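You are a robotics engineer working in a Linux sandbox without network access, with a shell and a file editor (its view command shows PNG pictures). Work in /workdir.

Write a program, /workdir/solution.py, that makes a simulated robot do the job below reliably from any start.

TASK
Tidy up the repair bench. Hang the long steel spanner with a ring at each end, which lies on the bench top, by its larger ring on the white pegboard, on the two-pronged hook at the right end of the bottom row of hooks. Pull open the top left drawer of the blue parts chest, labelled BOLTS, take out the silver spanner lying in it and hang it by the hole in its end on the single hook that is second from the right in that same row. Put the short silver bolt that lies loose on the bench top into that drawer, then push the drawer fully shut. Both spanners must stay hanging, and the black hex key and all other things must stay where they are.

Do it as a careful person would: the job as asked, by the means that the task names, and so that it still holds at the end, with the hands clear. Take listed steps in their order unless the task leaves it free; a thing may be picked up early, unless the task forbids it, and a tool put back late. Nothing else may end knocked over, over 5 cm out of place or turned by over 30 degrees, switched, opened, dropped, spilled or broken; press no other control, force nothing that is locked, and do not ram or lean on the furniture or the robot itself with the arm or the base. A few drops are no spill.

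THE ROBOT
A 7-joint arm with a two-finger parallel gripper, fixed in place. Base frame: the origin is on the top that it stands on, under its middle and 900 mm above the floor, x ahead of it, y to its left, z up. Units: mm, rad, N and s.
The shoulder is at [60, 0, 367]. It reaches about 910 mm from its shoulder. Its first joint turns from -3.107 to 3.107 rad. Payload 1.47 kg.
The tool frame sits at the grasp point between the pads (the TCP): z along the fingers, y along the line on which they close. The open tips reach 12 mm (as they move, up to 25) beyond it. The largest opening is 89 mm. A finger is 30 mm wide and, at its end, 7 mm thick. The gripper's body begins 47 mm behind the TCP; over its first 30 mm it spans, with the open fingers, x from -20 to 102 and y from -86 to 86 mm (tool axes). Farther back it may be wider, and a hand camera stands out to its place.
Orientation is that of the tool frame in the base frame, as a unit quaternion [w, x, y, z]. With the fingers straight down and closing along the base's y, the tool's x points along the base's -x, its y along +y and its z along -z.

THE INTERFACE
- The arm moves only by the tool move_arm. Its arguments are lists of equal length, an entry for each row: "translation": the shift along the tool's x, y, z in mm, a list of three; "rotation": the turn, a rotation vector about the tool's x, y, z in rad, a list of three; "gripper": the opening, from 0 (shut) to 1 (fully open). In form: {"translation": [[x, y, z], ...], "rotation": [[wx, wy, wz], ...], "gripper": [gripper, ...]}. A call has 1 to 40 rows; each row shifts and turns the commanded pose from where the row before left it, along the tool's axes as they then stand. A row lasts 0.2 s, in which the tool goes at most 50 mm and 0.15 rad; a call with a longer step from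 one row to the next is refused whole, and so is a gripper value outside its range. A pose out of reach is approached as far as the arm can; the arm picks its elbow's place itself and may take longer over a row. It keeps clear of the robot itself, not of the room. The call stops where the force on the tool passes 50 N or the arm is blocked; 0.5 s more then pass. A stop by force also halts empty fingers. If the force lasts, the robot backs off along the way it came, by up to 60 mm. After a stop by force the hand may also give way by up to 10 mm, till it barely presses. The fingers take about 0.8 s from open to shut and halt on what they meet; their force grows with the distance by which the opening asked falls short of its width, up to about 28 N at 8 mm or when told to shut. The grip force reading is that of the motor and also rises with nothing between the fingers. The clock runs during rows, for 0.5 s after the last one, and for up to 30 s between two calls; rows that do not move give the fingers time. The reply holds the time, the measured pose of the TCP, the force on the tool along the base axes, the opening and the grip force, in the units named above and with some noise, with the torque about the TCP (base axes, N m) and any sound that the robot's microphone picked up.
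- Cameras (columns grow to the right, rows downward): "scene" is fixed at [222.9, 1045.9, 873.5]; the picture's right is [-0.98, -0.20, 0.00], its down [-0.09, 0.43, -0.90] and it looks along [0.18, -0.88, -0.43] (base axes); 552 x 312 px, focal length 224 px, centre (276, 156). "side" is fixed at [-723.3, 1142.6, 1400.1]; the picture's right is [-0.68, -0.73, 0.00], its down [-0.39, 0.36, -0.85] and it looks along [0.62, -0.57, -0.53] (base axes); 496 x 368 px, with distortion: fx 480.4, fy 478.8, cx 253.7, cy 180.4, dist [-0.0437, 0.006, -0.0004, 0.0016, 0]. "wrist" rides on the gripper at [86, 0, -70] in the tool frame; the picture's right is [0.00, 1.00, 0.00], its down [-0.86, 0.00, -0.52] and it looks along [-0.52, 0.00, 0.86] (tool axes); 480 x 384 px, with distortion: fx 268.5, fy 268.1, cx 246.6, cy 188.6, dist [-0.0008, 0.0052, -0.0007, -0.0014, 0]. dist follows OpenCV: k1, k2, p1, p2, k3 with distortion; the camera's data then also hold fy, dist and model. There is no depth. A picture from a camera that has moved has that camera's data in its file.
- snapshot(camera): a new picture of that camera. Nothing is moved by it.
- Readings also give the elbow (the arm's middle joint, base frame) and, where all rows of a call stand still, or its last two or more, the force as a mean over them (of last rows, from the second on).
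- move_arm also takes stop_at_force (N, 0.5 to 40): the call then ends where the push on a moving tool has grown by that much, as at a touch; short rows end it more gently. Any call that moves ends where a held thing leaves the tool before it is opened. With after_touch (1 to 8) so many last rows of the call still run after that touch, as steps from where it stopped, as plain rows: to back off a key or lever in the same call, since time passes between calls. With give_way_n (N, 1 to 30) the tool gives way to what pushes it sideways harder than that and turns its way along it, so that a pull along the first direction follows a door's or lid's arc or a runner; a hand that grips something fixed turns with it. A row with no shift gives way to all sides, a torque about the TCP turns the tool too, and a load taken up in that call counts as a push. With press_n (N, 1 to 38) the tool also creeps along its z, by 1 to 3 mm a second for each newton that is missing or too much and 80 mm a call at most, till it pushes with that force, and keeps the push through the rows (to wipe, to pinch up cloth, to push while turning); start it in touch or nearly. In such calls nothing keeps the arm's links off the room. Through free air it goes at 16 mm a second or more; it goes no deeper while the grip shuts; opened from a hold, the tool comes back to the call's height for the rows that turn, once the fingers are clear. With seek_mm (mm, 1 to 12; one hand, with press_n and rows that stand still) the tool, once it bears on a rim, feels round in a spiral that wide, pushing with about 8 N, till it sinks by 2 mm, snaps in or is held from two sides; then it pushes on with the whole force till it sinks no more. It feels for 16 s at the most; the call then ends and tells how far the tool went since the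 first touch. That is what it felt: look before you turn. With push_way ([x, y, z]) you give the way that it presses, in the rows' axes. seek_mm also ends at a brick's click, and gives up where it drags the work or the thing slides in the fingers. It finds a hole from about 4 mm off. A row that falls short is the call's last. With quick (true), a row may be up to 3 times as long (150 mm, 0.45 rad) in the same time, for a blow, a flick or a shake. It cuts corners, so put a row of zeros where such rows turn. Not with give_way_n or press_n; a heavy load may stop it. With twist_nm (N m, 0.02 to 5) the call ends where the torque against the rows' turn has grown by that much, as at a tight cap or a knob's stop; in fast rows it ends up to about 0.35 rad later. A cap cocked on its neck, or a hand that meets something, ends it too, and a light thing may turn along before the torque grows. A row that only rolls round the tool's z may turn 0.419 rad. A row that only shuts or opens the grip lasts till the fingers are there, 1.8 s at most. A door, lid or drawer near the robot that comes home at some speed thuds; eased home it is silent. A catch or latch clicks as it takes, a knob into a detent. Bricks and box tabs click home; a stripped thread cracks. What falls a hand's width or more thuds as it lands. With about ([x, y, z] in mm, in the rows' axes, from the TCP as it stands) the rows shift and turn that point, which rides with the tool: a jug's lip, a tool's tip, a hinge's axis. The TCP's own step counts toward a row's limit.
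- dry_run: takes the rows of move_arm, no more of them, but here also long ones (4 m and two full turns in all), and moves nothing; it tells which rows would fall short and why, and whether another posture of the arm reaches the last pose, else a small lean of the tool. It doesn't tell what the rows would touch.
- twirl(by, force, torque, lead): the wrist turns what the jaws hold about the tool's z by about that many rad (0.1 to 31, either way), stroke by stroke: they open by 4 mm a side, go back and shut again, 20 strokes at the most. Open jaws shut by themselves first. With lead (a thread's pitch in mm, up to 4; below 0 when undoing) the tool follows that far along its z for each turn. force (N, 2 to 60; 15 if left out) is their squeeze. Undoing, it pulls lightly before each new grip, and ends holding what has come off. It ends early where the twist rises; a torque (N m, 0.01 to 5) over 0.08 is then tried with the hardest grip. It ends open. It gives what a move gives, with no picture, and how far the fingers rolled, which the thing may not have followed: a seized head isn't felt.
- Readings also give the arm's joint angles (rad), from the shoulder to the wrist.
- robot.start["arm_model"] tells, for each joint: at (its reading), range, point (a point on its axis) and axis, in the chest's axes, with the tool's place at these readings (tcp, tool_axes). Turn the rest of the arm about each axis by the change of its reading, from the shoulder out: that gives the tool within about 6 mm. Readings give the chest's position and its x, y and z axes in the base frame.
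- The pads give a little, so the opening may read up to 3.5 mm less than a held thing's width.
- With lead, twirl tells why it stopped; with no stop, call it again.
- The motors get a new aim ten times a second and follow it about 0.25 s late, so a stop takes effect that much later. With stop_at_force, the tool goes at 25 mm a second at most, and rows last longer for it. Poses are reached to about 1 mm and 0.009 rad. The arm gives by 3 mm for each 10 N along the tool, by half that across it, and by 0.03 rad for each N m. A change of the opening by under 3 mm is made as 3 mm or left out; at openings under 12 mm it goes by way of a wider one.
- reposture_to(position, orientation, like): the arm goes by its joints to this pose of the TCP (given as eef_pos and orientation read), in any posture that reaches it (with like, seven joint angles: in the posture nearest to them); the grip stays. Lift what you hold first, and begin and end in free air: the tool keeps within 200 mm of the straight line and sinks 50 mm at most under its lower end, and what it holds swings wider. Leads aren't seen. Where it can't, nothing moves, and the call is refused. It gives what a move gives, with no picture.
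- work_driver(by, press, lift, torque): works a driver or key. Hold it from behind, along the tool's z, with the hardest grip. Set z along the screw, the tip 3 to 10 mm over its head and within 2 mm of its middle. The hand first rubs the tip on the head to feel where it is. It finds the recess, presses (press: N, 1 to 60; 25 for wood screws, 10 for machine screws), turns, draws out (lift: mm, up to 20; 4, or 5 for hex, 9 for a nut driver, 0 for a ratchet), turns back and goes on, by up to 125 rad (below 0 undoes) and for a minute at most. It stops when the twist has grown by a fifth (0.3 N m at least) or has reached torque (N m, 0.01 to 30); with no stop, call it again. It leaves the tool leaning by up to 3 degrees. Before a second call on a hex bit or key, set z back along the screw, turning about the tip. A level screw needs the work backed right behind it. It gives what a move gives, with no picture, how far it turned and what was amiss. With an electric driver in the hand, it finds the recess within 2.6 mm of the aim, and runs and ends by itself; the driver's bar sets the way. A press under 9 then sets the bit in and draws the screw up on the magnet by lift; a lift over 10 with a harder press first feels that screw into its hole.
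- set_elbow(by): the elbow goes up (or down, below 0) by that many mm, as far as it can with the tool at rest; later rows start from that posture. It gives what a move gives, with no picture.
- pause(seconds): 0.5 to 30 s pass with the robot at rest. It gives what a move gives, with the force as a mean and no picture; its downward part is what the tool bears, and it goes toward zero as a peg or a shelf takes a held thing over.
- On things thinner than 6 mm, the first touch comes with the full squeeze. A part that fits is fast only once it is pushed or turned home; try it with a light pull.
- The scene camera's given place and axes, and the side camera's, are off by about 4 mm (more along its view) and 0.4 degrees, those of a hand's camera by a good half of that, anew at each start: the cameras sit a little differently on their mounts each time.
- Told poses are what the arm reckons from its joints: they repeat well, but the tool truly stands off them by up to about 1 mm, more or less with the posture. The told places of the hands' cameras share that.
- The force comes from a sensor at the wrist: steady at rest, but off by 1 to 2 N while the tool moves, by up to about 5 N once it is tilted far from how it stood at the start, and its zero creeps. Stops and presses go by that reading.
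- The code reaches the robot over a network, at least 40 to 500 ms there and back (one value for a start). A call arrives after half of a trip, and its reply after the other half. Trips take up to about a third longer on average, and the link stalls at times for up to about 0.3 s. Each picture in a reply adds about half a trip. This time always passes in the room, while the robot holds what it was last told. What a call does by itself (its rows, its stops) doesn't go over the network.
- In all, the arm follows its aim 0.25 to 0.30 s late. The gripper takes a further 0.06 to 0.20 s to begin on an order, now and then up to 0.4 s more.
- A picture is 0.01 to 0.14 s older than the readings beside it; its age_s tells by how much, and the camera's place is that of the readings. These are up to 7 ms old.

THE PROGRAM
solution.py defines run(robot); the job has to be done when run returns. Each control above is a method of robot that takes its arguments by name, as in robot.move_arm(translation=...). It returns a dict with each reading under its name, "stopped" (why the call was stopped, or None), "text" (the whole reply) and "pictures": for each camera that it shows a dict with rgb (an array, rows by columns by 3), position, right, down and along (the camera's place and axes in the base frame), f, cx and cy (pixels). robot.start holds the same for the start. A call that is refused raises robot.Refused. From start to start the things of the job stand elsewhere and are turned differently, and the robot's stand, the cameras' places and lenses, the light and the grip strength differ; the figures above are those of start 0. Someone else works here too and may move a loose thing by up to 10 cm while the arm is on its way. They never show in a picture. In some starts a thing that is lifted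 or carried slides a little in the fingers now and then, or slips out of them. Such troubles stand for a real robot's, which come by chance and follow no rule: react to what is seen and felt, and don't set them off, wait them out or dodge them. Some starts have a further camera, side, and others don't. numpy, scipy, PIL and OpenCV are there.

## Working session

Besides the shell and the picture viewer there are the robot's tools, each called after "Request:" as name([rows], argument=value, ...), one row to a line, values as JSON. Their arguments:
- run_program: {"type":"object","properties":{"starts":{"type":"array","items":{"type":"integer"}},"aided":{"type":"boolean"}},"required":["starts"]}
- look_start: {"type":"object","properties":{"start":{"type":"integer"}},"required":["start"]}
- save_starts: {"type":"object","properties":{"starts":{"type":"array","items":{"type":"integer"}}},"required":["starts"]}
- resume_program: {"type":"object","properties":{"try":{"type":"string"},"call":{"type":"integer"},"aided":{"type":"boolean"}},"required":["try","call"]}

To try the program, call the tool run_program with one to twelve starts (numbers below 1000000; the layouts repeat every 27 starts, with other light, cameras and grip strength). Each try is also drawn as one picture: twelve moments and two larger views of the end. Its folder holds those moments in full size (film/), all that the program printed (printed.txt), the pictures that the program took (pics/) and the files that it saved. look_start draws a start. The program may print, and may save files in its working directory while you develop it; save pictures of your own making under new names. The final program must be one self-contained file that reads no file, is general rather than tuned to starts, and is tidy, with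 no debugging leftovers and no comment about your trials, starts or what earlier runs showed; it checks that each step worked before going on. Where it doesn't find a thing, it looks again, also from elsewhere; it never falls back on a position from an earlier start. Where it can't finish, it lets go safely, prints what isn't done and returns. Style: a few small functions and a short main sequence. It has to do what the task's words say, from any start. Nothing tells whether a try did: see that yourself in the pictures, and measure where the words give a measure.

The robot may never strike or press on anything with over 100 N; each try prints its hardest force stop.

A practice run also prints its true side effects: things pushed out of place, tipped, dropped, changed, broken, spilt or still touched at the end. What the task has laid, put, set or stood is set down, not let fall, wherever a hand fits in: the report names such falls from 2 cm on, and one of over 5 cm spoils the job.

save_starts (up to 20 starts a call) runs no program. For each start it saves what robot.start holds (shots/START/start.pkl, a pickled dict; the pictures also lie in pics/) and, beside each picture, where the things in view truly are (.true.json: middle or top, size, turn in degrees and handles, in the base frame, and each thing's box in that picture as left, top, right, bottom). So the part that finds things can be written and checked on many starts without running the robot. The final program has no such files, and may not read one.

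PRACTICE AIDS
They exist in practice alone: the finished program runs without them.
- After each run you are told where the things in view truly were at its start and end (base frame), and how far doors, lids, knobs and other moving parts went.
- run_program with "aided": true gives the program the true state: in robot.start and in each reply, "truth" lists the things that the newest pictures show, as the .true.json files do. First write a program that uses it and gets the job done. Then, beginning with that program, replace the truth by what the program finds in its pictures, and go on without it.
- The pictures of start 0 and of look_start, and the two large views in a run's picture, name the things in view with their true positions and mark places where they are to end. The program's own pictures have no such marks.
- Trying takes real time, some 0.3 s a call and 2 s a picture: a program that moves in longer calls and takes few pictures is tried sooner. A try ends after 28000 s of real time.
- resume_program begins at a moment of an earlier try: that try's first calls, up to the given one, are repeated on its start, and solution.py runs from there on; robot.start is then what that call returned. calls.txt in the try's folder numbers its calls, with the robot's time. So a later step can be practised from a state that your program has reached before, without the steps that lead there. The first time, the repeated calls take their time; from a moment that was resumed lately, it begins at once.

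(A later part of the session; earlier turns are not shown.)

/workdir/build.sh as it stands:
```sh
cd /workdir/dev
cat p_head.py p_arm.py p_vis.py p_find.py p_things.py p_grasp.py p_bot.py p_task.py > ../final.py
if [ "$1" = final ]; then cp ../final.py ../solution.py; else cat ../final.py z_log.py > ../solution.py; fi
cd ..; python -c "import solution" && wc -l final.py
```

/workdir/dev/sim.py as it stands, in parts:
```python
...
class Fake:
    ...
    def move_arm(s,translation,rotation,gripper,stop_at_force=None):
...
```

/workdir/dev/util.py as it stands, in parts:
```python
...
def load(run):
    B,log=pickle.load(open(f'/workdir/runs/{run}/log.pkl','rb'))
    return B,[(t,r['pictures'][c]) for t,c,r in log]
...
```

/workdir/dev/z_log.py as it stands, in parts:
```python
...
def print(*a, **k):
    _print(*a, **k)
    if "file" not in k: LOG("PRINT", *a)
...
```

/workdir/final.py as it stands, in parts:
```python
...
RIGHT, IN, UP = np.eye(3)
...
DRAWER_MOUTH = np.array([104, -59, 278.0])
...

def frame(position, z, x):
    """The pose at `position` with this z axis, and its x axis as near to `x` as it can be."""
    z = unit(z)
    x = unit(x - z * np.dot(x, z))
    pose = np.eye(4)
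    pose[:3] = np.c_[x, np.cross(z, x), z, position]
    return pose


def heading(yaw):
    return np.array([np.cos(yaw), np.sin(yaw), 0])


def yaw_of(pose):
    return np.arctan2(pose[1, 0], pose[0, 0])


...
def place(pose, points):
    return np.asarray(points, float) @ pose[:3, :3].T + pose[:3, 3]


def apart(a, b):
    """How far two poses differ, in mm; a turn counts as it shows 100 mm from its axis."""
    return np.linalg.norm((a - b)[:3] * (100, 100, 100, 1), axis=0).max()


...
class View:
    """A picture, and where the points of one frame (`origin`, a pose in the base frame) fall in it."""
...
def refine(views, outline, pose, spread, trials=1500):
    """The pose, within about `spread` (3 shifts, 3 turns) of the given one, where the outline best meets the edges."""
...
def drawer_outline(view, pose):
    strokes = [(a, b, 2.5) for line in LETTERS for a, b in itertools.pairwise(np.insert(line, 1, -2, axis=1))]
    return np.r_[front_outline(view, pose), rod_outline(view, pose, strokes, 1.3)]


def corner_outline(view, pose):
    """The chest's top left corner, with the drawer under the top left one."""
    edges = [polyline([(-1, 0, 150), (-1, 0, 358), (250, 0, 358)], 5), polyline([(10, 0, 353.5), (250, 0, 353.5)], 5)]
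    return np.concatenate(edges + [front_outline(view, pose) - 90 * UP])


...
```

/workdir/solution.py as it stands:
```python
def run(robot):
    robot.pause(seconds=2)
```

Request:
resume_program(try="021_start112", call=57)

```text
start 112: the program ran to its end; ended at 158 s after 1 calls; force stops 0; side effects: none; picture: runs/022_start112/film.png
truly, at the start (base frame, mm): 19 mm ring spanner middle [268.0, -156.0, 3.0], turned -45.0 degrees; bottom right pegboard hook top [558.0, 37.0, 723.0], turned -45.0 degrees; bolts drawer middle [562.0, -53.0, 297.0], slid to 0.0 (shut 0.0, open 120.0); bottom third pegboard hook top [383.0, 222.0, 723.0], turned -45.0 degrees; axle bolt middle [149.0, -173.0, 9.0], turned 177.0 degrees; inner tube box middle [445.0, 162.0, 588.0], turned -45.0 degrees; brake pads box middle [360.0, 247.0, 558.0], turned -45.0 degrees; 13 mm ring spanner middle [563.0, 42.0, 854.0], turned -45.0 degrees; 15 mm ring spanner middle [437.0, 168.0, 848.0], turned -45.0 degrees; caps drawer middle [562.0, -53.0, 207.0], slid to 0.0 (shut 0.0, open 120.0); nuts drawer middle [700.0, -191.0, 297.0], slid to 0.0 (shut 0.0, open 120.0)
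truly, at the end (base frame, mm): 19 mm ring spanner middle [131.0, -138.0, 3.0], turned -64.0 degrees; bottom right pegboard hook top [558.0, 37.0, 723.0], turned -45.0 degrees; bolts drawer middle [562.0, -53.0, 297.0], slid to 0.0 (shut 0.0, open 120.0); bottom third pegboard hook top [383.0, 222.0, 723.0], turned -45.0 degrees; axle bolt middle [146.0, -168.0, 9.0], turned -172.0 degrees; caps drawer middle [562.0, -53.0, 207.0], slid to 0.0 (shut 0.0, open 120.0); inner tube box middle [445.0, 162.0, 588.0], turned -45.0 degrees; hex key middle [219.0, 35.0, 3.0], turned -25.0 degrees; brake pads box middle [360.0, 247.0, 558.0], turned -45.0 degrees; spokes drawer middle [562.0, -53.0, 117.0], slid to 0.0 (shut 0.0, open 120.0)
truly, parts that move: bolts drawer slides from 0 (shut) to 120 (open) mm: 0 at the start, 0 to 0 on the way, 0 at the end; caps drawer slides from 0 (shut) to 120 (open) mm: 0 at the start, 0 to 0 on the way, 0 at the end; nuts drawer slides from 0 (shut) to 120 (open) mm: 0 at the start, 0 to 0 on the way, 0 at the end; spokes drawer slides from 0 (shut) to 120 (open) mm: 0 at the start, 0 to 0 on the way, 0 at the end; spacers drawer slides from 0 (shut) to 120 (open) mm: 0 at the start, 0 to 0 on the way, 0 at the end; links drawer slides from 0 (shut) to 120 (open) mm: 0 at the start, 0 to 0 on the way, 0 at the end; pads drawer slides from 0 (shut) to 120 (open) mm: 0 at the start, 0 to 0 on the way, 0 at the end; bearings drawer slides from 0 (shut) to 120 (open) mm: 0 at the start, 0 to 0 on the way, 0 at the end
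```

Request:
resume_program(try="021_start112", call=138)

```text
start 112: the program ran to its end; ended at 376 s after 1 calls; force stops 0; side effects: ring spanner was dropped, not set down; picture: runs/023_start112/film.png
truly, at the start (base frame, mm): 19 mm ring spanner middle [268.0, -156.0, 3.0], turned -45.0 degrees; bottom right pegboard hook top [558.0, 37.0, 723.0], turned -45.0 degrees; bolts drawer middle [562.0, -53.0, 297.0], slid to 0.0 (shut 0.0, open 120.0); bottom third pegboard hook top [383.0, 222.0, 723.0], turned -45.0 degrees; axle bolt middle [149.0, -173.0, 9.0], turned 177.0 degrees; inner tube box middle [445.0, 162.0, 588.0], turned -45.0 degrees; brake pads box middle [360.0, 247.0, 558.0], turned -45.0 degrees; 13 mm ring spanner middle [563.0, 42.0, 854.0], turned -45.0 degrees; 15 mm ring spanner middle [437.0, 168.0, 848.0], turned -45.0 degrees; caps drawer middle [562.0, -53.0, 207.0], slid to 0.0 (shut 0.0, open 120.0); nuts drawer middle [700.0, -191.0, 297.0], slid to 0.0 (shut 0.0, open 120.0)
truly, at the end (base frame, mm): 19 mm ring spanner middle [293.0, -19.0, 3.0], turned -45.0 degrees; bottom right pegboard hook top [558.0, 37.0, 723.0], turned -45.0 degrees; bolts drawer middle [562.0, -53.0, 297.0], slid to 0.0 (shut 0.0, open 120.0); bottom third pegboard hook top [383.0, 222.0, 723.0], turned -45.0 degrees; axle bolt middle [168.0, -205.0, 9.0], turned -167.0 degrees; caps drawer middle [562.0, -53.0, 207.0], slid to 0.0 (shut 0.0, open 120.0); inner tube box middle [445.0, 162.0, 588.0], turned -45.0 degrees; hex key middle [219.0, 35.0, 3.0], turned -25.0 degrees; brake pads box middle [360.0, 247.0, 558.0], turned -45.0 degrees; spokes drawer middle [562.0, -53.0, 117.0], slid to 0.0 (shut 0.0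, open 120.0)
truly, parts that move: bolts drawer slides from 0 (shut) to 120 (open) mm: 0 at the start, 0 to 0 on the way, 0 at the end; caps drawer slides from 0 (shut) to 120 (open) mm: 0 at the start, 0 to 0 on the way, 0 at the end; nuts drawer slides from 0 (shut) to 120 (open) mm: 0 at the start, 0 to 0 on the way, 0 at the end; spokes drawer slides from 0 (shut) to 120 (open) mm: 0 at the start, 0 to 0 on the way, 0 at the end; spacers drawer slides from 0 (shut) to 120 (open) mm: 0 at the start, 0 to 0 on the way, 0 at the end; links drawer slides from 0 (shut) to 120 (open) mm: 0 at the start, 0 to 0 on the way, 0 at the end; pads drawer slides from 0 (shut) to 120 (open) mm: 0 at the start, 0 to 0 on the way, 0 at the end; bearings drawer slides from 0 (shut) to 120 (open) mm: 0 at the start, 0 to 0 on the way, 0 at the end
```

Request:
resume_program(try="021_start112", call=103)

```text
start 112: the program ran to its end; ended at 285 s after 1 calls; force stops 0; side effects: none; picture: runs/024_start112/film.png
truly, at the start (base frame, mm): 19 mm ring spanner middle [268.0, -156.0, 3.0], turned -45.0 degrees; bottom right pegboard hook top [558.0, 37.0, 723.0], turned -45.0 degrees; bolts drawer middle [562.0, -53.0, 297.0], slid to 0.0 (shut 0.0, open 120.0); bottom third pegboard hook top [383.0, 222.0, 723.0], turned -45.0 degrees; axle bolt middle [149.0, -173.0, 9.0], turned 177.0 degrees; inner tube box middle [445.0, 162.0, 588.0], turned -45.0 degrees; brake pads box middle [360.0, 247.0, 558.0], turned -45.0 degrees; 13 mm ring spanner middle [563.0, 42.0, 854.0], turned -45.0 degrees; 15 mm ring spanner middle [437.0, 168.0, 848.0], turned -45.0 degrees; caps drawer middle [562.0, -53.0, 207.0], slid to 0.0 (shut 0.0, open 120.0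); nuts drawer middle [700.0, -191.0, 297.0], slid to 0.0 (shut 0.0, open 120.0)
truly, at the end (base frame, mm): 19 mm ring spanner middle [184.0, -183.0, 3.0], turned -68.0 degrees; bottom right pegboard hook top [558.0, 37.0, 723.0], turned -45.0 degrees; bolts drawer middle [562.0, -53.0, 297.0], slid to 0.0 (shut 0.0, open 120.0); bottom third pegboard hook top [383.0, 222.0, 723.0], turned -45.0 degrees; axle bolt middle [168.0, -205.0, 9.0], turned -167.0 degrees; inner tube box middle [445.0, 162.0, 588.0], turned -45.0 degrees; caps drawer middle [562.0, -53.0, 207.0], slid to 0.0 (shut 0.0, open 120.0); brake pads box middle [360.0, 247.0, 558.0], turned -45.0 degrees; hex key middle [219.0, 35.0, 3.0], turned -25.0 degrees; spokes drawer middle [562.0, -53.0, 117.0], slid to 0.0 (shut 0.0, open 120.0); stem spacer middle [506.0, -39.0, 16.0], turned 30.0 degrees; patches box middle [329.0, 205.0, 13.0], turned -57.0 degrees
truly, parts that move: bolts drawer slides from 0 (shut) to 120 (open) mm: 0 at the start, 0 to 0 on the way, 0 at the end; caps drawer slides from 0 (shut) to 120 (open) mm: 0 at the start, 0 to 0 on the way, 0 at the end; nuts drawer slides from 0 (shut) to 120 (open) mm: 0 at the start, 0 to 0 on the way, 0 at the end; spokes drawer slides from 0 (shut) to 120 (open) mm: 0 at the start, 0 to 0 on the way, 0 at the end; spacers drawer slides from 0 (shut) to 120 (open) mm: 0 at the start, 0 to 0 on the way, 0 at the end; links drawer slides from 0 (shut) to 120 (open) mm: 0 at the start, 0 to 0 on the way, 0 at the end; pads drawer slides from 0 (shut) to 120 (open) mm: 0 at the start, 0 to 0 on the way, 0 at the end; bearings drawer slides from 0 (shut) to 120 (open) mm: 0 at the start, 0 to 0 on the way, 0 at the end
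```

```bash
cd /workdir && sh build.sh final && grep -n "class V\b\|class V:" -A8 dev/sim.py | head -30; grep -n "shows_smaller\|F\.[a-z_]* *=" dev/sim.py
```

```text
1376 final.py
93:class V:
94-    rgb=np.zeros((4,4,3))
95-    def sample(s,im,p): return np.zeros(p.shape[:2])
96-def setup(i,seed,trouble):
97-    R=Fake(i,seed,trouble); said=R.said=[]
98-    F.refine=lambda views,outline,pose,spread,trials=0:(pose,1.)
99-    F.locate_bench=lambda p:R.C; F.View=lambda *a:V(); F.clutter=lambda v,thing,pose:fake_clutter(R,thing); F.flat_map=lambda v,im,h,xs,ys:fake_map(R,xs,ys)
100-    F.either_way=lambda v,thing,pose,near:[(pose,1.)]
101-    def candidates(view,thing,surface,count):
98:    F.refine=lambda views,outline,pose,spread,trials=0:(pose,1.)
99:    F.locate_bench=lambda p:R.C; F.View=lambda *a:V(); F.clutter=lambda v,thing,pose:fake_clutter(R,thing); F.flat_map=lambda v,im,h,xs,ys:fake_map(R,xs,ys)
100:    F.either_way=lambda v,thing,pose,near:[(pose,1.)]
104:    F.candidates=candidates
106:    F.see_drawer=sd; R.loud=0
116:    F.sweep=sweep2
122:    F.print=say
```

```bash
cd /workdir && python - <<'EOF'
import pickle,numpy as np
S=pickle.load(open('runs/021_start112/log.pkl','rb'))
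k=[c for c in S['calls'] if c[0]==133][0][3]
print(np.round(k['translation'],1).tolist(),np.round(k['rotation'],3).tolist())
t=np.sum(k['translation'],0)/12; r=np.sum(k['rotation'],0)/12
open('solution.py','w').write(f'''import numpy as np
def run(robot):
    for i in range(12):
        r = robot.move_arm(translation=[{(t/2).tolist()}]*2, rotation=[{(r/2).tolist()}]*2, gripper=[0]*2)
        print(i, r["time_s"], r["eef_pos"], r["contact_force"], r["torque"], r["opening"], r["finger_force"], r["stopped"])
        if r["opening"] < 4: break
    robot.pause(seconds=3)
''')
EOF
```

```text
[[0.2, -17.6, 0.1], [0.1, -17.6, 0.1], [-0.0, -17.6, 0.2], [-0.2, -17.6, 0.3], [-0.3, -17.6, 0.3], [-0.4, -17.6, 0.4], [-0.6, -17.6, 0.4], [0.0, -0.0, 0.0]] [[0.003, -0.005, 0.008], [0.003, -0.005, 0.008], [0.003, -0.005, 0.008], [0.003, -0.005, 0.008], [0.003, -0.005, 0.008], [0.003, -0.005, 0.008], [0.003, -0.005, 0.008], [0.0, 0.0, 0.0]]
```

Request:
resume_program(try="021_start112", call=132)

```text
start 112: the program ran to its end; ended at 367 s after 2 calls; force stops 0; side effects: none; picture: runs/025_start112/film.png
truly, at the start (base frame, mm): 19 mm ring spanner middle [268.0, -156.0, 3.0], turned -45.0 degrees; bottom right pegboard hook top [558.0, 37.0, 723.0], turned -45.0 degrees; bolts drawer middle [562.0, -53.0, 297.0], slid to 0.0 (shut 0.0, open 120.0); bottom third pegboard hook top [383.0, 222.0, 723.0], turned -45.0 degrees; axle bolt middle [149.0, -173.0, 9.0], turned 177.0 degrees; inner tube box middle [445.0, 162.0, 588.0], turned -45.0 degrees; brake pads box middle [360.0, 247.0, 558.0], turned -45.0 degrees; 13 mm ring spanner middle [563.0, 42.0, 854.0], turned -45.0 degrees; 15 mm ring spanner middle [437.0, 168.0, 848.0], turned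 -45.0 degrees; caps drawer middle [562.0, -53.0, 207.0], slid to 0.0 (shut 0.0, open 120.0); nuts drawer middle [700.0, -191.0, 297.0], slid to 0.0 (shut 0.0, open 120.0)
truly, at the end (base frame, mm): 19 mm ring spanner middle [184.0, -183.0, 3.0], turned -68.0 degrees; bottom right pegboard hook top [558.0, 37.0, 723.0], turned -45.0 degrees; bolts drawer middle [562.0, -53.0, 297.0], slid to 0.0 (shut 0.0, open 120.0); bottom third pegboard hook top [383.0, 222.0, 723.0], turned -45.0 degrees; axle bolt middle [168.0, -205.0, 9.0], turned -167.0 degrees; 13 mm ring spanner middle [563.0, 42.0, 854.0], turned -45.0 degrees; inner tube box middle [445.0, 162.0, 588.0], turned -45.0 degrees; 15 mm ring spanner middle [437.0, 168.0, 848.0], turned -45.0 degrees; brake pads box middle [360.0, 247.0, 558.0], turned -45.0 degrees
truly, parts that move: bolts drawer slides from 0 (shut) to 120 (open) mm: 0 at the start, 0 to 0 on the way, 0 at the end; caps drawer slides from 0 (shut) to 120 (open) mm: 0 at the start, 0 to 0 on the way, 0 at the end; nuts drawer slides from 0 (shut) to 120 (open) mm: 0 at the start, 0 to 0 on the way, 0 at the end; spokes drawer slides from 0 (shut) to 120 (open) mm: 0 at the start, 0 to 0 on the way, 0 at the end; spacers drawer slides from 0 (shut) to 120 (open) mm: 0 at the start, 0 to 0 on the way, 0 at the end; links drawer slides from 0 (shut) to 120 (open) mm: 0 at the start, 0 to 0 on the way, 0 at the end; pads drawer slides from 0 (shut) to 120 (open) mm: 0 at the start, 0 to 0 on the way, 0 at the end
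0 362.9 [526.0, -67.7, 712.6] [0.1, -0.3, -0.6] [0.13, 0.0, 0.03] 0.0 22.6 None
```

```bash
cd /workdir && sh build.sh final
```

```text
1376 final.py
```

```bash
cd /workdir && cmp final.py solution.py && echo clean && sed -i 's/^    F.either_way=lambda v,thing,pose,near:\[(pose,1.)\]/&; F.shows_smaller_ring=lambda v,p:False/' dev/sim.py && awk '/^1(1[0-9]|2[0-4]) /{p=1} /^125 /{p=0} /^18[0-9] /{p=1} p' runs/021_start109/dbg.txt | grep -v 'follow<travel\|move<follow' | cut -c1-170 | head -120
```

```text
clean
110 276s move<straddle 2 [101.6 -49.3 307.6] F [-0.1 -0.1 -0.3] op 25.6 0.1  
111 277s grip<close_on 1 [101.6 -49.3 307.6] F [-0.1 -0.1 -0.2] op 13.7 27.6  
112 282s move<go 19 [ 15.1  24.9 394.2] F [ 0.  -0.2 -1. ] op 13.7 28.0  
113 282s move<touch 2 [ 12.5  24.7 393.4] F [ 0.  -0.3 -1.2] op 13.7 28.2  
114 285s move<touch 17 [ 15.4  24.8 386.7] F [ 0.2 -0.2  0.4] op 13.7 27.9  stopped in row 11: the force on the tool changed by as much as was asked; t
   TOUCH let_down<lay_at_edge 0.5
115 286s grip<release 1 [ 15.4  24.8 386.7] F [ 0.  -0.4  0.3] op 25.6 0.1  
116 296s move<go 10 [-126.5  -74.9  487.4] F [ 0.1  0.2 -0.2] op 25.6 0.0  
120 304s move<go 8 [  9.9  23.9 421.6] F [-0.4  0.2 -0.1] op 25.6 0.1  
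   FIT#39 see_again<take_deeply score 0.95 at [-60.1  25.4 363. ] yaw 179.5 d [-0.9 -0.4  0. ] [ 0.   0.  -0.5]
122 306s move<take_deeply 3 [ -4.5  25.7 401.1] F [-0.   0.1 -0.1] op 25.6 0.1  
123 308s move<take_deeply 13 [-11.1  24.7 387.4] F [-0.3  0.1  0.5] op 25.6 0.1  stopped in row 7: the force on the tool changed by as much as was asked; th
PRINT Trouble: a finger landed on something beside the silver spanner
124 318s move<go 10 [-120.7  -75.2  481.7] F [0.4 0.2 0. ] op 25.6 0.2  
   FIT#76 <genexpr><straddle score 0.57 at [-92.7  -9.2   9. ] yaw 154.4 d [-0.1 -1.2  0. ] [ 0.   0.  -1.1]
   FIT#77 <genexpr><straddle score 0.44 at [-59.5 -26.1   9. ] yaw -28.4 d [ 7.1 -0.4  0. ] [ 0.   0.  -3.9]
183 465s grip<straddle 1 [-121.8    2.4  148.6] F [ 0.   0.  -0.6] op 29.2 0.1  
184 470s move<go 9 [-85.7 -12.5  61.3] F [ 0.2  0.  -0.4] op 29.2 0.1  
   FIT#78 see_again<straddle score 0.44 at [-90.4 -10.5   9. ] yaw 153.9 d [-2.6  0.2  0. ] [ 0.   0.  -0.6]
186 472s move<touch 3 [-73.2 -19.2  35.9] F [-0.1 -0.2 -0.5] op 29.2 0.1  
187 475s move<touch 17 [-69.4 -21.   27.1] F [ 0.2 -0.1  0.1] op 29.2 0.0  stopped in row 12: the force on the tool changed by as much as was asked; t
   TOUCH straddle<pick_up 2.9
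188 476s move<straddle 2 [-69.5 -21.2  28.2] F [-0.1  0.1 -0.1] op 29.2 0.1  
189 477s grip<close_on 1 [-69.5 -21.2  28.1] F [ 0.1 -0.2 -0.2] op 10.1 28.1  
190 484s move<go 7 [-120.3    3.8  148.7] F [ 0.1 -0.2 -0.8] op 10.1 27.9  
195 505s move<touch 10 [102.3 -54.9 313.6] F [-0.2 -0.3 -0.1] op 10.1 27.7  
196 508s move<touch 17 [103.8 -52.3 309.6] F [ 0.3 -0.1  0.3] op 10.1 27.8  stopped in row 9: the force on the tool changed by as much as was asked; th
   TOUCH let_down<set_down -1.9
197 509s grip<release 1 [103.8 -52.4 309.5] F [ 0.2 -0.3 -0.1] op 21.6 0.1  
198 515s move<go 7 [ 104.5 -105.6  425.8] F [-0.2 -0.  -0.3] op 21.6 0.1  
200 521s grip<look_at 1 [ 58.5 -75.5 443.4] F [ 0.2 -0.3 -0.6] op 88.4 0.0  
   CAND bolt | [ 153.2 -118.   287. ] yaw 0.0 0.48 | [  61.1 -122.   287. ] yaw 0.0 0.47 | [ 165.  -112.2  287. ] yaw 173.3 0.46
   FIT#79 <genexpr><search score 0.28 at [ 144.8 -113.9  287. ] yaw 5.6 d [-8.4  4.1  0. ] [0.  0.  5.6]
   FIT#80 <genexpr><search score 0.31 at [ 113.8 -125.2  287. ] yaw -179.2 d [9.  7.2 0. ] [0.  0.  0.8]
   FIT#81 <genexpr><search score 0.29 at [  55.7 -130.4  287. ] yaw 1.9 d [-5.5 -8.4  0. ] [0.  0.  1.9]
   FIT#82 <genexpr><search score 0.28 at [  23.9 -131.1  287. ] yaw -179.1 d [7.  9.1 0. ] [0.  0.  0.9]
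   FIT#83 <genexpr><search score 0.22 at [ 172.6 -114.9  287. ] yaw -177.3 d [-7.9  1.7  0. ] [0.  0.  9.4]
   FIT#84 <genexpr><search score 0.25 at [ 191.7 -124.5  287. ] yaw 2.7 d [-2.3 -9.1  0. ] [0.  0.  9.4]
   FIT#85 <genexpr><search score 0.37 at [  88.4 -129.1  287. ] yaw 3.2 d [-6.8 -9.1  0. ] [0.  0.  3.2]
   FIT#86 <genexpr><search score 0.26 at [  56.1 -129.1  287. ] yaw 177.4 d [8.7 9.1 0. ] [ 0.   0.  -2.6]
   CAND bolt | [107.1 -46.9 287. ] yaw 93.3 0.30 | [ 13.   12.2 287. ] yaw -173.3 0.24 | [ 149.2 -116.   287. ] yaw 0.0 0.20
   FIT#87 <genexpr><search score 0.37 at [107.5 -46.6 287. ] yaw 89.1 d [ 0.2 -0.4  0. ] [ 0.   0.  -4.3]
   FIT#88 <genexpr><search score 0.36 at [106.9 -80.1 287. ] yaw -91.4 d [ 2.8 -2.2  0. ] [ 0.   0.  -4.7]
   FIT#89 <genexpr><search score 0.25 at [ 14.2  11.7 287. ] yaw -169.0 d [-1.2  0.7  0. ] [0.  0.  4.3]
   FIT#90 <genexpr><search score 0.23 at [ 42.6  17.4 287. ] yaw 6.4 d [-0.3  1.6  0. ] [ 0.   0.  -0.3]
   FIT#91 <genexpr><search score 0.26 at [ 148.8 -123.   287. ] yaw 7.3 d [-0.3 -7.   0. ] [0.  0.  7.3]
   FIT#92 <genexpr><search score 0.25 at [ 114.3 -124.6  287. ] yaw 178.0 d [4.6 8.6 0. ] [ 0.  0. -2.]
   FIT#93 <genexpr><search score 0.21 at [150.3  25.8 287. ] yaw -171.0 d [ 4.6 -9.1  0. ] [  0.   0. -11.]
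   FIT#94 <genexpr><search score 0.20 at [194.6  32.3 287. ] yaw 5.9 d [9.  0.1 0. ] [  0.    0.  -14.1]
PRINT Trouble: the bolt was not found
   CAND bolt | [-23.4  33.1   9. ] yaw -80.0 0.77 | [ 236.7 -276.5    9. ] yaw 13.3 0.76 | [-3.   5.8  9. ] yaw 173.3 0.67
   CAND bolt | [  87.  -315.8    9. ] yaw -173.3 0.68 | [ 234.7 -276.5    9. ] yaw 13.3 0.67 | [  81.8 -301.2    9. ] yaw -160.0 0.66
   CAND bolt | [-28.9  65.1   9. ] yaw 93.3 0.82 | [-363.3   81.5    9. ] yaw 13.3 0.75 | [-327.3   87.5    9. ] yaw 13.3 0.70
   FIT#95 <genexpr><search score 0.36 at [-28.5  64.5   9. ] yaw 88.6 d [-0.7 -0.4  0. ] [ 0.   0.  -4.7]
   FIT#96 <genexpr><search score 0.32 at [-25.4  32.8   9. ] yaw -80.5 d [2.2 1.6 0. ] [0.  0.  6.1]
   CAND bolt | [-28.9  65.1   9. ] yaw 93.3 0.81 | [-363.3   81.5    9. ] yaw 13.3 0.73 | [-327.3   87.5    9. ] yaw 13.3 0.69
   FIT#97 <genexpr><search score 0.34 at [-29.   64.9   9. ] yaw 91.2 d [-0.2  0.1  0. ] [ 0.   0.  -2.1]
   FIT#98 <genexpr><search score 0.30 at [-24.9  32.9   9. ] yaw -80.3 d [2.1 2.1 0. ] [0.  0.  6.3]
   CAND bolt | [195.1  10.9   9. ] yaw -93.3 0.80 | [396.7  23.5   9. ] yaw 13.3 0.72 | [ 123.5 -303.2    9. ] yaw 26.7 0.68
   CAND bolt | [ 169.2 -120.   287. ] yaw 0.0 0.48 | [ 195.2 -120.   287. ] yaw 0.0 0.48 | [107.1 -77.1 287. ] yaw -93.3 0.33
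   FIT#99 <genexpr><search score 0.23 at [ 169.8 -116.   287. ] yaw 12.9 d [0.6 4.  0. ] [ 0.   0.  12.9]
   FIT#100 <genexpr><search score 0.25 at [ 130.6 -128.3  287. ] yaw 176.0 d [8.3 8.3 0. ] [ 0.  0. -4.]
   FIT#101 <genexpr><search score 0.15 at [ 204.2 -128.9  287. ] yaw -19.0 d [ 9.1 -8.9  0. ] [  0.   0. -19.]
   FIT#102 <genexpr><search score 0.21 at [ 160.9 -116.3  287. ] yaw 176.6 d [ 4.  -3.7  0. ] [ 0.   0.  -3.4]
   FIT#103 <genexpr><search score 0.42 at [107.7 -75.2 287. ] yaw -87.0 d [-2.   0.5  0. ] [0.  0.  6.4]
   FIT#104 <genexpr><search score 0.40 at [106.  -42.3 287. ] yaw 93.0 d [4.4 3.2 0. ] [0.  0.  6.4]
   FIT#105 <genexpr><search score 0.27 at [ 30.9  27.6 287. ] yaw -175.1 d [ 8.7 -1.9  0. ] [  0.    0.  -15.1]
   FIT#106 <genexpr><search score 0.19 at [ 65.6  40.9 287. ] yaw 7.7 d [-1.9  2.6  0. ] [  0.    0.  -12.3]
   CAND bolt | [107.1 -79.1 287. ] yaw -93.3 0.34 | [ 15.   12.2 287. ] yaw -173.3 0.25 | [191.2  20.  287. ] yaw 0.0 0.20
   FIT#107 <genexpr><search score 0.45 at [107.8 -79.3 287. ] yaw -87.5 d [0.1 0.7 0. ] [0.  0.  5.9]
   FIT#108 <genexpr><search score 0.40 at [108.1 -45.8 287. ] yaw 89.9 d [3. 1. 0.] [0.  0.  3.2]
   CAND bolt | [ 169.2 -120.   287. ] yaw 0.0 0.51 | [105.1 -77.1 287. ] yaw -93.3 0.36 | [ 41.   31.8 287. ] yaw 173.3 0.28
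   FIT#109 <genexpr><search score 0.26 at [ 167.7 -129.1  287. ] yaw 1.8 d [-1.5 -9.1  0. ] [0.  0.  1.8]
   FIT#110 <genexpr><search score 0.25 at [ 130.6 -127.9  287. ] yaw 175.6 d [8.3 7.9 0. ] [ 0.   0.  -4.4]
   FIT#111 <genexpr><search score 0.47 at [107.7 -79.1 287. ] yaw -87.6 d [1.8 2.7 0. ] [0.  0.  5.8]
   FIT#112 <genexpr><search score 0.46 at [106.3 -44.6 287. ] yaw 91.9 d [2.2 0.7 0. ] [0.  0.  5.2]
228 572s move<go 2 [ 104.2 -213.6  380.8] F [-0.3 -0.5 -0.1] op 88.4 0.0  
   FIT#113 see_drawer<slide_drawer score 0.64 at [  -2.6 -114.6    0. ] yaw 0.0 d [ -2.6 -54.6   0. ] [0. 0. 0.]
230 574s move<go 2 [ 103.7 -212.5  380.8] F [-0.3 -0.7 -0.3] op 44.7 0.1  
231 579s move<slide_drawer 12 [ 103.7 -148.9  303.8] F [-0.2 -0.6 -0.4] op 44.7 0.0  
232 580s grip<slide_drawer 1 [ 102.1 -148.2  303.3] F [-3.1 -1.2  0.5] op 18.5 28.1  
233 585s move<slide_drawer 9 [ 98.4 -41.1 303.3] F [-11.6  -3.7   3.6] op 18.1 27.7  
234 589s move<slide_drawer 23 [ 97.9 -28.4 303.4] F [-0.   0.1 -0.3] op 18.1 27.6  stopped in row 15: the force on the tool changed by as much as was asked; t
235 590s grip<slide_drawer 1 [ 97.9 -28.4 303.3] F [-0.2 -0.5 -0.5] op 45.1 0.1  
236 595s move<go 6 [100.3 -93.1 379.5] F [-0.2 -0.4 -0.3] op 45.1 0.0  
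237 597s move<go 2 [100.4 -93.  379.4] F [-0.3 -0.4 -0.2] op 88.4 0.0  
   FIT#114 see_drawer<slide_drawer score 0.59 at [338.7 275.4   1.8] yaw -2.3 d [ 0.5 -0.6  0.1] [ 0.   0.  -0.1]
   FIT#115 see_drawer<slide_drawer score 0.54 at [-6.5  2.5  0. ] yaw 0.0 d [-6.5 62.5  0. ] [0. 0. 0.]
PRINT The bench is tidy.
cpu 121.903528403
```

```bash
cd /workdir && grep 'see_drawer\|see_hook\|hangs' runs/021_start109/dbg.txt | grep FIT | cut -c1-150; cat dev/sf.py
```

```text
   FIT#22 see_hook<aim_at_hook score 0.38 at [ 33.8 112.3 721.8] yaw -0.0 d [-3.2  1.  -0.6] [ 0.  0. -0.]
   FIT#26 see_hook<aim_at_hook score 0.38 at [ 33.5 112.7 721.9] yaw -0.7 d [-0.3  0.5  0. ] [ 0.   0.  -0.7]
   FIT#27 hangs<hang score 1.05 at [ 21.7 134.2 712.7] yaw -151.6 d [ 2.1 -1.9  3.5] [ 0.8 -1.1  2.1]
   FIT#28 see_drawer<slide_drawer score 0.59 at [338.2 276.    1.7] yaw -2.2 d [ 3.6 -4.6  1.7] [ 0.   0.  -2.2]
   FIT#29 see_drawer<slide_drawer score 0.57 at [-6.5  2.6  0. ] yaw 0.0 d [-6.5 62.6  0. ] [0. 0. 0.]
   FIT#30 see_drawer<slide_drawer score 0.65 at [  -2.9 -115.5    0. ] yaw 0.0 d [ -2.9 -55.5   0. ] [0. 0. 0.]
   FIT#68 see_hook<aim_at_hook score 0.40 at [-228.2  118.3  718.8] yaw -1.5 d [-11.2  -3.1  -3. ] [ 0.   0.  -1.5]
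   FIT#72 see_hook<aim_at_hook score 0.39 at [-228.7  118.3  719.6] yaw 1.5 d [-0.5  0.   0.9] [0.  0.  1.5]
   FIT#73 hangs<hang score 0.51 at [-230.9  141.7  709.7] yaw 87.9 d [ -4.6   2.2 -16.9] [18.6  4.8 -1. ]
   FIT#113 see_drawer<slide_drawer score 0.64 at [  -2.6 -114.6    0. ] yaw 0.0 d [ -2.6 -54.6   0. ] [0. 0. 0.]
   FIT#114 see_drawer<slide_drawer score 0.59 at [338.7 275.4   1.8] yaw -2.3 d [ 0.5 -0.6  0.1] [ 0.   0.  -0.1]
   FIT#115 see_drawer<slide_drawer score 0.54 at [-6.5  2.5  0. ] yaw 0.0 d [-6.5 62.5  0. ] [0. 0. 0.]
"""sf.py cols scale run:fit ... -> whole pictures with outlines (append ! for none)"""
import sys,pickle,cv2,numpy as np
cols,s=int(sys.argv[1]),float(sys.argv[2]); tiles=[]; C={}
for a in sys.argv[3:]:
    run,ks=a.split(':')
    if run not in C: C[run]=pickle.load(open(f'/workdir/runs/{run}/log.pkl','rb'))
    for k in ks.split(','):
        who,sc,vs=C[run]['fits'][int(k.rstrip('!'))]; rgb,uv=vs[-1]
        im=cv2.resize(np.ascontiguousarray(rgb[:,:,::-1]),(int(480*s),int(384*s)),interpolation=cv2.INTER_CUBIC)
        if '!' not in k:
            for p in uv.mean(1): cv2.circle(im,tuple(np.int32((p+.5)*s)),0,(0,255,0),-1)
        cv2.putText(im,f'{run} #{k} {sc:.2f}',(2,12),0,.4,(0,255,255)); tiles.append(im)
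while len(tiles)%cols: tiles.append(tiles[0]*0)
cv2.imwrite('/workdir/v/a.png',np.vstack([np.hstack(tiles[i:i+cols]) for i in range(0,len(tiles),cols)]))
```

```bash
cd /workdir && grep 'FIT#[0-9] ' runs/021_start109/dbg.txt | cut -c1-150; for r in runs/02[01]_*; do echo $(basename $r) $(grep 'FIT#0 ' $r/dbg.txt | sed 's/.*score//' | cut -c1-40) '|' $(grep -m1 'FIT.*see_drawer' $r/dbg.txt | sed 's/.*score//'); done; python dev/sf.py 3 1.3 021_start109:0,28,29,22,87,111
```

```text
   FIT#0 __init__<_i score 1.57 at [-3.  -0.4 -2.1] yaw 0.3 d [-3.  -0.4 -2.1] [0.  0.  0.3]
   FIT#1 fit<find_bench score 0.56 at [336.2 275.    0. ] yaw 0.6 d [6.2 5.  0. ] [0.  0.  0.6]
   FIT#2 fit<find_bench score 0.45 at [334.6 280.7   0. ] yaw -0.0 d [-1.5  5.6  0. ] [ 0.   0.  -0.6]
   FIT#3 <genexpr><search score 0.71 at [ -34.2 -280.3    3. ] yaw -90.1 d [0.8 1.5 0. ] [0.  0.  1.1]
   FIT#4 <genexpr><search score 0.71 at [ -33.2 -116.9    3. ] yaw 89.7 d [3.6 0.9 0. ] [0.  0.  0.9]
   FIT#5 <genexpr><straddle score 0.71 at [ -35.  -279.8    3. ] yaw -91.2 d [-0.6 -0.8  0. ] [ 0.  0. -1.]
   FIT#6 <genexpr><straddle score 0.71 at [ -33.5 -121.5    3. ] yaw 89.7 d [-0.2 -0.3  0. ] [ 0.   0.  -0.2]
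   FIT#7 see_again<straddle score 0.69 at [ -34.8 -280.4    3. ] yaw -90.7 d [0.6 0.2 0. ] [0.  0.  0.5]
   FIT#8 <genexpr><search score 0.69 at [ -55.6 -378.2    3. ] yaw -90.0 d [-3.4  2.   0. ] [0.  0.  1.2]
   FIT#9 <genexpr><search score 0.67 at [ -55.8 -217.6    3. ] yaw 90.0 d [4.9 1.6 0. ] [0.  0.  1.3]
020_start49 1.44 at [-1.1 1.8 3.8] yaw -0.2 d [-1 | 0.77 at [ 279.9 -330.6 1. ] yaw -90.2 d [ 1.8 -2.2 1. ] [ 0. 0. -0.7]
020_start50 1.49 at [ 1.3 -0.2 -1.5] yaw 0.1 d [ 1. | 0.83 at [458.7 133.5 0.3] yaw -135.4 d [ 1.1 -1.3 0.3] [ 0. 0. -0.]
020_start53 1.45 at [-1.4 -1.9 -1.7] yaw 0.1 d [-1. | 0.80 at [432.4 -34.9 1.5] yaw -45.2 d [-3.8 -1.4 1.5] [ 0. 0. -0.7]
020_start54 1.37 at [ 1.7 0.5 -3.6] yaw -0.2 d [ 1 | 0.78 at [459.2 132. 1.1] yaw -135.7 d [4. 1.6 1.1] [ 0. 0. -0.8]
020_start55 1.58 at [-0.8 1.7 -2.1] yaw 0.5 d [-0. | 0.67 at [330.8 279.4 0.9] yaw -0.5 d [-3.5 -3.8 0.9] [ 0. 0. -0.7]
020_start56 1.15 at [ 0.4 -1.5 2.1] yaw -0.1 d [ 0 | 0.80 at [ 501.8 -248.5 0.6] yaw -45.1 d [-3.5 -1.8 0.6] [ 0. 0. -1.]
020_start57 1.36 at [-1.4 -2.4 4.6] yaw -0.2 d [-1 | 0.86 at [ 418.8 -230.8 1.3] yaw 179.9 d [ 1.9 -0.9 1.3] [0. 0. 0.]
020_start58 1.47 at [ 0.3 -0.6 -1.5] yaw 0.1 d [ 0. | 0.81 at [433.2 -35.5 0.8] yaw -45.8 d [-2.2 3.4 0.8] [ 0. 0. -1.]
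020_start59 1.51 at [ 0.2 -1.3 -1.3] yaw -0.0 d [ 0 | 0.87 at [459.2 133.5 0.6] yaw -135.3 d [1.9 0.6 0.6] [ 0. 0. -0.6]
020_start60 1.51 at [-5. 2.1 6.2] yaw -0.1 d [-5 | 0.83 at [458.5 134.2 0. ] yaw -135.4 d [3.8 2.6 0. ] [ 0. 0. -0.9]
021_start108 1.53 at [-2.2 0.2 2.1] yaw -0.1 d [-2 | 0.89 at [458.3 132.9 0.9] yaw -135.8 d [-3.2 -1. 0.9] [ 0. 0. -0.9]
021_start109 1.57 at [-3. -0.4 -2.1] yaw 0.3 d [-3. | 0.59 at [338.2 276. 1.7] yaw -2.2 d [ 3.6 -4.6 1.7] [ 0. 0. -2.2]
021_start110 1.13 at [-1.6 -3.7 3.9] yaw -0.1 d [-1 | 0.79 at [ 503.3 -248.5 0.8] yaw -45.1 d [-3.8 -0.2 0.8] [ 0. 0. -0.3]
021_start111 1.47 at [0.6 1.5 0.9] yaw -0.0 d [0.6 1 | 0.79 at [ 419.5 -231.2 1.9] yaw 179.5 d [-1.4 3. 1.9] [ 0. 0. -0.3]
021_start112 1.33 at [-1.4 0.9 1. ] yaw -0.3 d [-1 | 0.78 at [432.4 -35.6 1.8] yaw -45.4 d [-1.5 1. 1.8] [ 0. 0. -1.4]
021_start113 1.63 at [-0.2 1.9 0.7] yaw 0.0 d [-0. | 0.82 at [459.2 132.8 1.1] yaw -136.0 d [2.2 1.9 1.1] [ 0. 0. -1.1]
021_start114 1.42 at [0.3 0.2 0.9] yaw -0.1 d [0.3 0 | 0.81 at [459.4 132. 1.1] yaw -135.5 d [-3.2 0.7 1.1] [ 0. 0. -0.7]
021_start115 1.52 at [-1.4 0.3 1.9] yaw 0.1 d [-1. | 0.87 at [459.9 133.4 0.9] yaw -135.2 d [1.4 0.8 0.9] [ 0. 0. -0.3]
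021_start116 1.54 at [ 2.9 0. -5. ] yaw 0.4 d [ 2. | 0.82 at [460. 133.4 1. ] yaw -135.7 d [1.4 2. 1. ] [ 0. 0. -0.7]
021_start117 1.58 at [-0.7 0.6 1.2] yaw -0.1 d [-0 | 0.65 at [ 280.9 -330.7 1.8] yaw -90.3 d [ 0.1 -1.4 1.8] [ 0. 0. -0.4]
```

View /workdir/v/a.png

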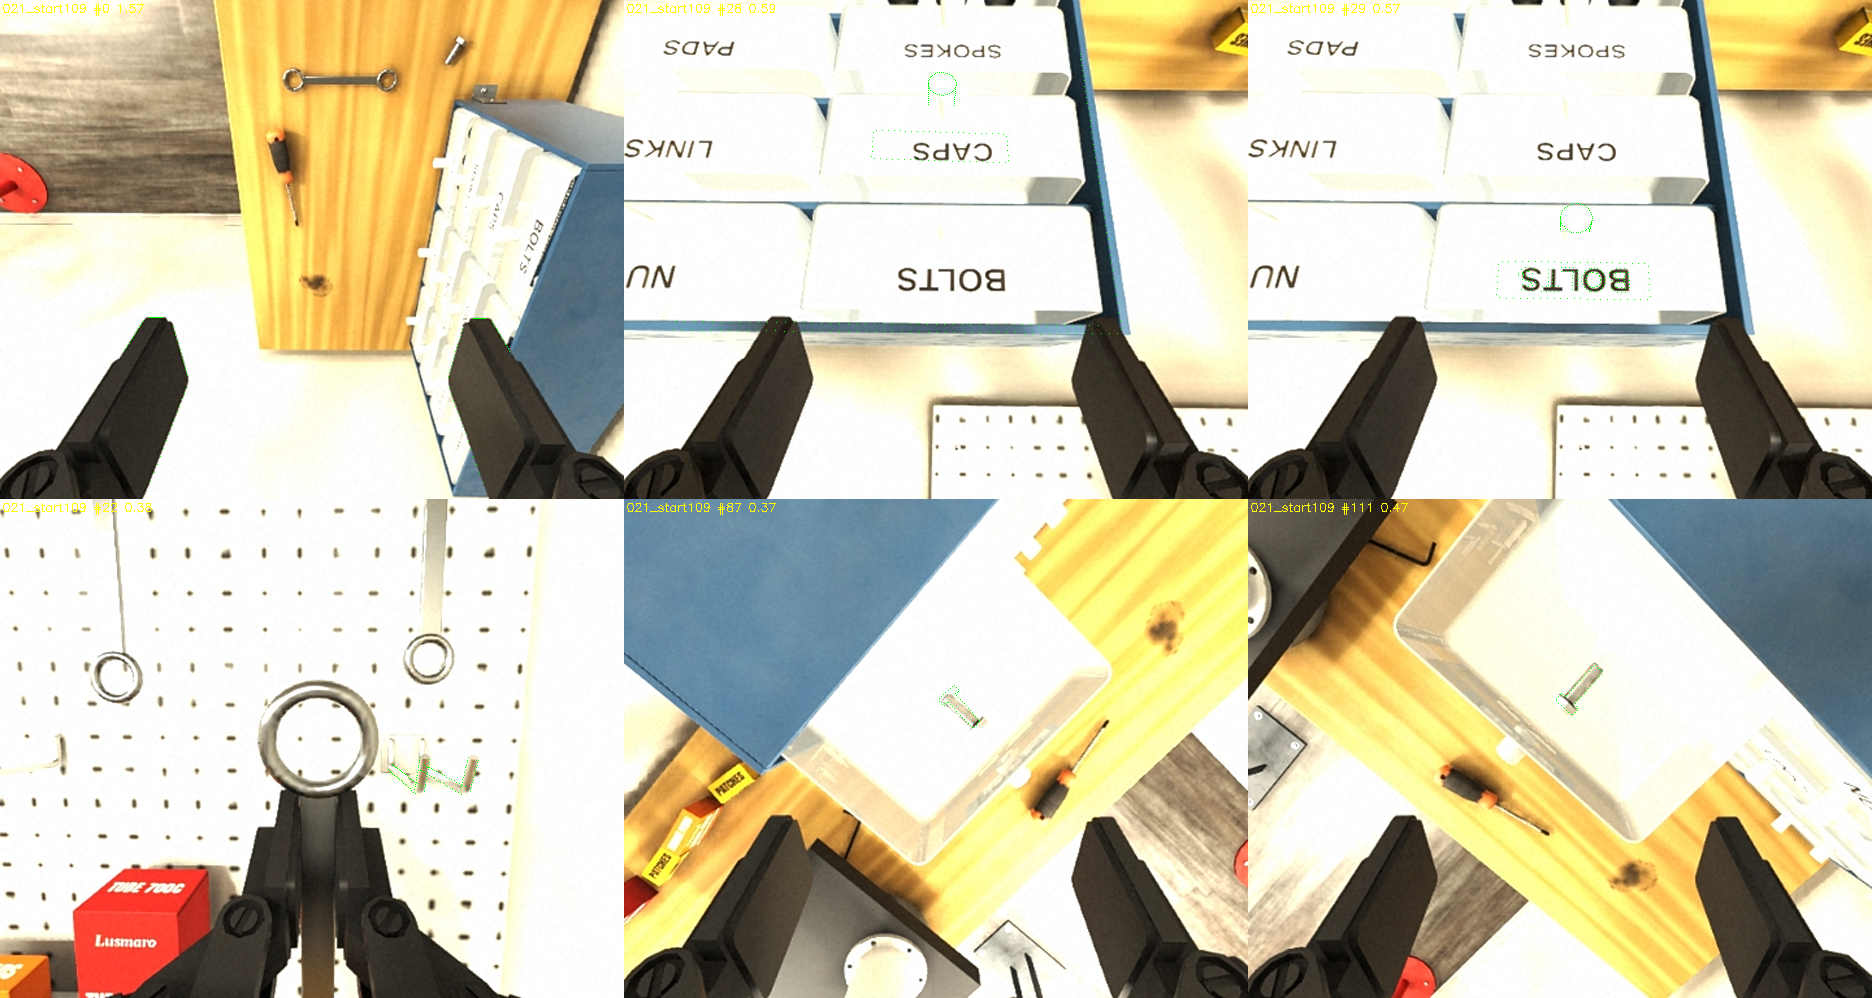

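```bash
cd /workdir && cat > dev/t_corner.py <<'EOF'
import sys,pickle,glob,os; sys.path.insert(0,'/workdir')
from final import *
np.set_printoptions(precision=1,suppress=True,linewidth=200)
TRUE={-135:[(458.9,134.1)],0:[(331,280)],-45:[(502.9,-248),(432,-36)],180:[(419,-230)],-90:[(280,-331)]}
if not os.path.exists('/workdir/dev/corners.pkl'):
    D=[]
    for f in sorted(glob.glob('/workdir/runs/019_*/log.pkl')+glob.glob('/workdir/runs/02[01]_*/log.pkl')):
        S=pickle.load(open(f,'rb'))
        v=[x for x in S['views'] if 'see_drawer' in x[1]]
        if not v: continue
        n,who,origin,tool,lens,r=v[0]
        pic=dict(r['pictures']['wrist']); pic['position']=pic['position']+tool[:3,:3]@lens
        D.append((f.split('/')[-2],origin,pic))
    pickle.dump(D,open('/workdir/dev/corners.pkl','wb'))
D=pickle.load(open('/workdir/dev/corners.pkl','rb'))
def truth(origin):
    y=np.degrees(yaw_of(origin)); k=min(TRUE,key=lambda a:abs((a-y+180)%360-180))
    p=min(TRUE[k],key=lambda p:np.hypot(*(origin[:2,3]-p)))
    return frame((*p,0),UP,heading(np.radians(k)))
def letters(view,pose): return np.r_[corner_outline(view,pose),drawer_outline(view,pose)]
V={'now':(corner_outline,.03),'noyaw':(corner_outline,0),'yaw.008':(corner_outline,.008),'letters':(letters,.03),'letters0':(letters,0)}
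R={k:[] for k in V}; names=[]
for run,origin,pic in D:
    T=truth(origin)
    if apart(T,origin)>20: print('?',run,origin[:2,3],np.degrees(yaw_of(origin))); continue
    view=View(pic,np.eye(4)); names.append(run)
    for k,(o,y) in V.items():
        P,s=refine([view],o,origin,(12,12,3,0,0,y),3000)
        E=np.linalg.inv(T)@P; R[k].append([*(place(E,DRAWER_MOUTH)-DRAWER_MOUTH),np.degrees(yaw_of(E)),s])
for k in V:
    A=np.array(R[k]); print('%-9s'%k,'mean',np.round(A.mean(0),2).tolist(),'sd',np.round(A.std(0),2).tolist(),'max',np.round(abs(A).max(0),1).tolist(),'min score %.2f'%A[:,4].min(),'109',A[names.index('021_start109')])
EOF
python dev/t_corner.py; ls shots | wc -l; du -sh shots; df -h /workdir | tail -1
```

```text
now       mean [-0.13, -0.36, 1.11, -0.53, 0.79] sd [1.07, 1.53, 0.55, 0.44, 0.07] max [4.8, 8.0, 2.4, 2.2, 0.9] min score 0.59 109 [ 4.8 -8.   1.7 -2.2  0.6]
noyaw     mean [0.79, 0.1, 0.91, 0.22, 0.77] sd [1.6, 1.53, 0.56, 0.31, 0.07] max [9.0, 7.7, 2.2, 1.0, 0.9] min score 0.57 109 [ 9.  -7.7  1.5 -0.   0.6]
yaw.008   mean [0.22, -0.21, 1.03, -0.27, 0.79] sd [1.46, 1.44, 0.55, 0.26, 0.07] max [7.7, 7.4, 2.4, 0.7, 0.9] min score 0.58 109 [ 7.7 -7.4  1.5 -0.6  0.6]
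letters   mean [-0.48, 0.59, 0.68, -0.43, 0.86] sd [0.61, 1.25, 0.57, 0.41, 0.07] max [2.8, 6.3, 1.9, 2.2, 1.0] min score 0.58 109 [-2.8  6.3 -0.4 -2.2  0.6]
letters0  mean [0.18, 0.8, 0.59, 0.22, 0.85] sd [0.52, 0.6, 0.53, 0.31, 0.07] max [1.3, 2.1, 1.8, 1.0, 1.0] min score 0.61 109 [-0.4  0.7  0.6 -0.   0.6]
40
95M	shots
/dev/vda        252G  8.4G   73G  11% /
```

Request:
save_starts(starts=[200,201,202,203,204,205,206,207,208,209,210,211,212,213,214,215,216,217,218,219])

```text
shots/200: start.pkl, pics/000_scene.true.json, pics/000_wrist.true.json, pics/000_side.true.json
shots/201: start.pkl, pics/000_scene.true.json, pics/000_wrist.true.json, pics/000_side.true.json
shots/202: start.pkl, pics/000_scene.true.json, pics/000_wrist.true.json, pics/000_side.true.json
shots/203: start.pkl, pics/000_scene.true.json, pics/000_wrist.true.json, pics/000_side.true.json
shots/204: start.pkl, pics/000_scene.true.json, pics/000_wrist.true.json, pics/000_side.true.json
shots/205: start.pkl, pics/000_scene.true.json, pics/000_wrist.true.json, pics/000_side.true.json
shots/206: start.pkl, pics/000_scene.true.json, pics/000_wrist.true.json, pics/000_side.true.json
shots/207: start.pkl, pics/000_scene.true.json, pics/000_wrist.true.json, pics/000_side.true.json
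shots/208: start.pkl, pics/000_scene.true.json, pics/000_wrist.true.json, pics/000_side.true.json
shots/209: start.pkl, pics/000_scene.true.json, pics/000_wrist.true.json, pics/000_side.true.json
shots/210: start.pkl, pics/000_scene.true.json, pics/000_wrist.true.json, pics/000_side.true.json
shots/211: start.pkl, pics/000_scene.true.json, pics/000_wrist.true.json, pics/000_side.true.json
shots/212: start.pkl, pics/000_scene.true.json, pics/000_wrist.true.json, pics/000_side.true.json
shots/213: start.pkl, pics/000_scene.true.json, pics/000_wrist.true.json, pics/000_side.true.json
shots/214: start.pkl, pics/000_scene.true.json, pics/000_wrist.true.json, pics/000_side.true.json
shots/215: start.pkl, pics/000_scene.true.json, pics/000_wrist.true.json, pics/000_side.true.json
shots/216: start.pkl, pics/000_scene.true.json, pics/000_wrist.true.json, pics/000_side.true.json
shots/217: start.pkl, pics/000_scene.true.json, pics/000_wrist.true.json, pics/000_side.true.json
shots/218: start.pkl, pics/000_scene.true.json, pics/000_wrist.true.json, pics/000_side.true.json
shots/219: start.pkl, pics/000_scene.true.json, pics/000_wrist.true.json, pics/000_side.true.json
```

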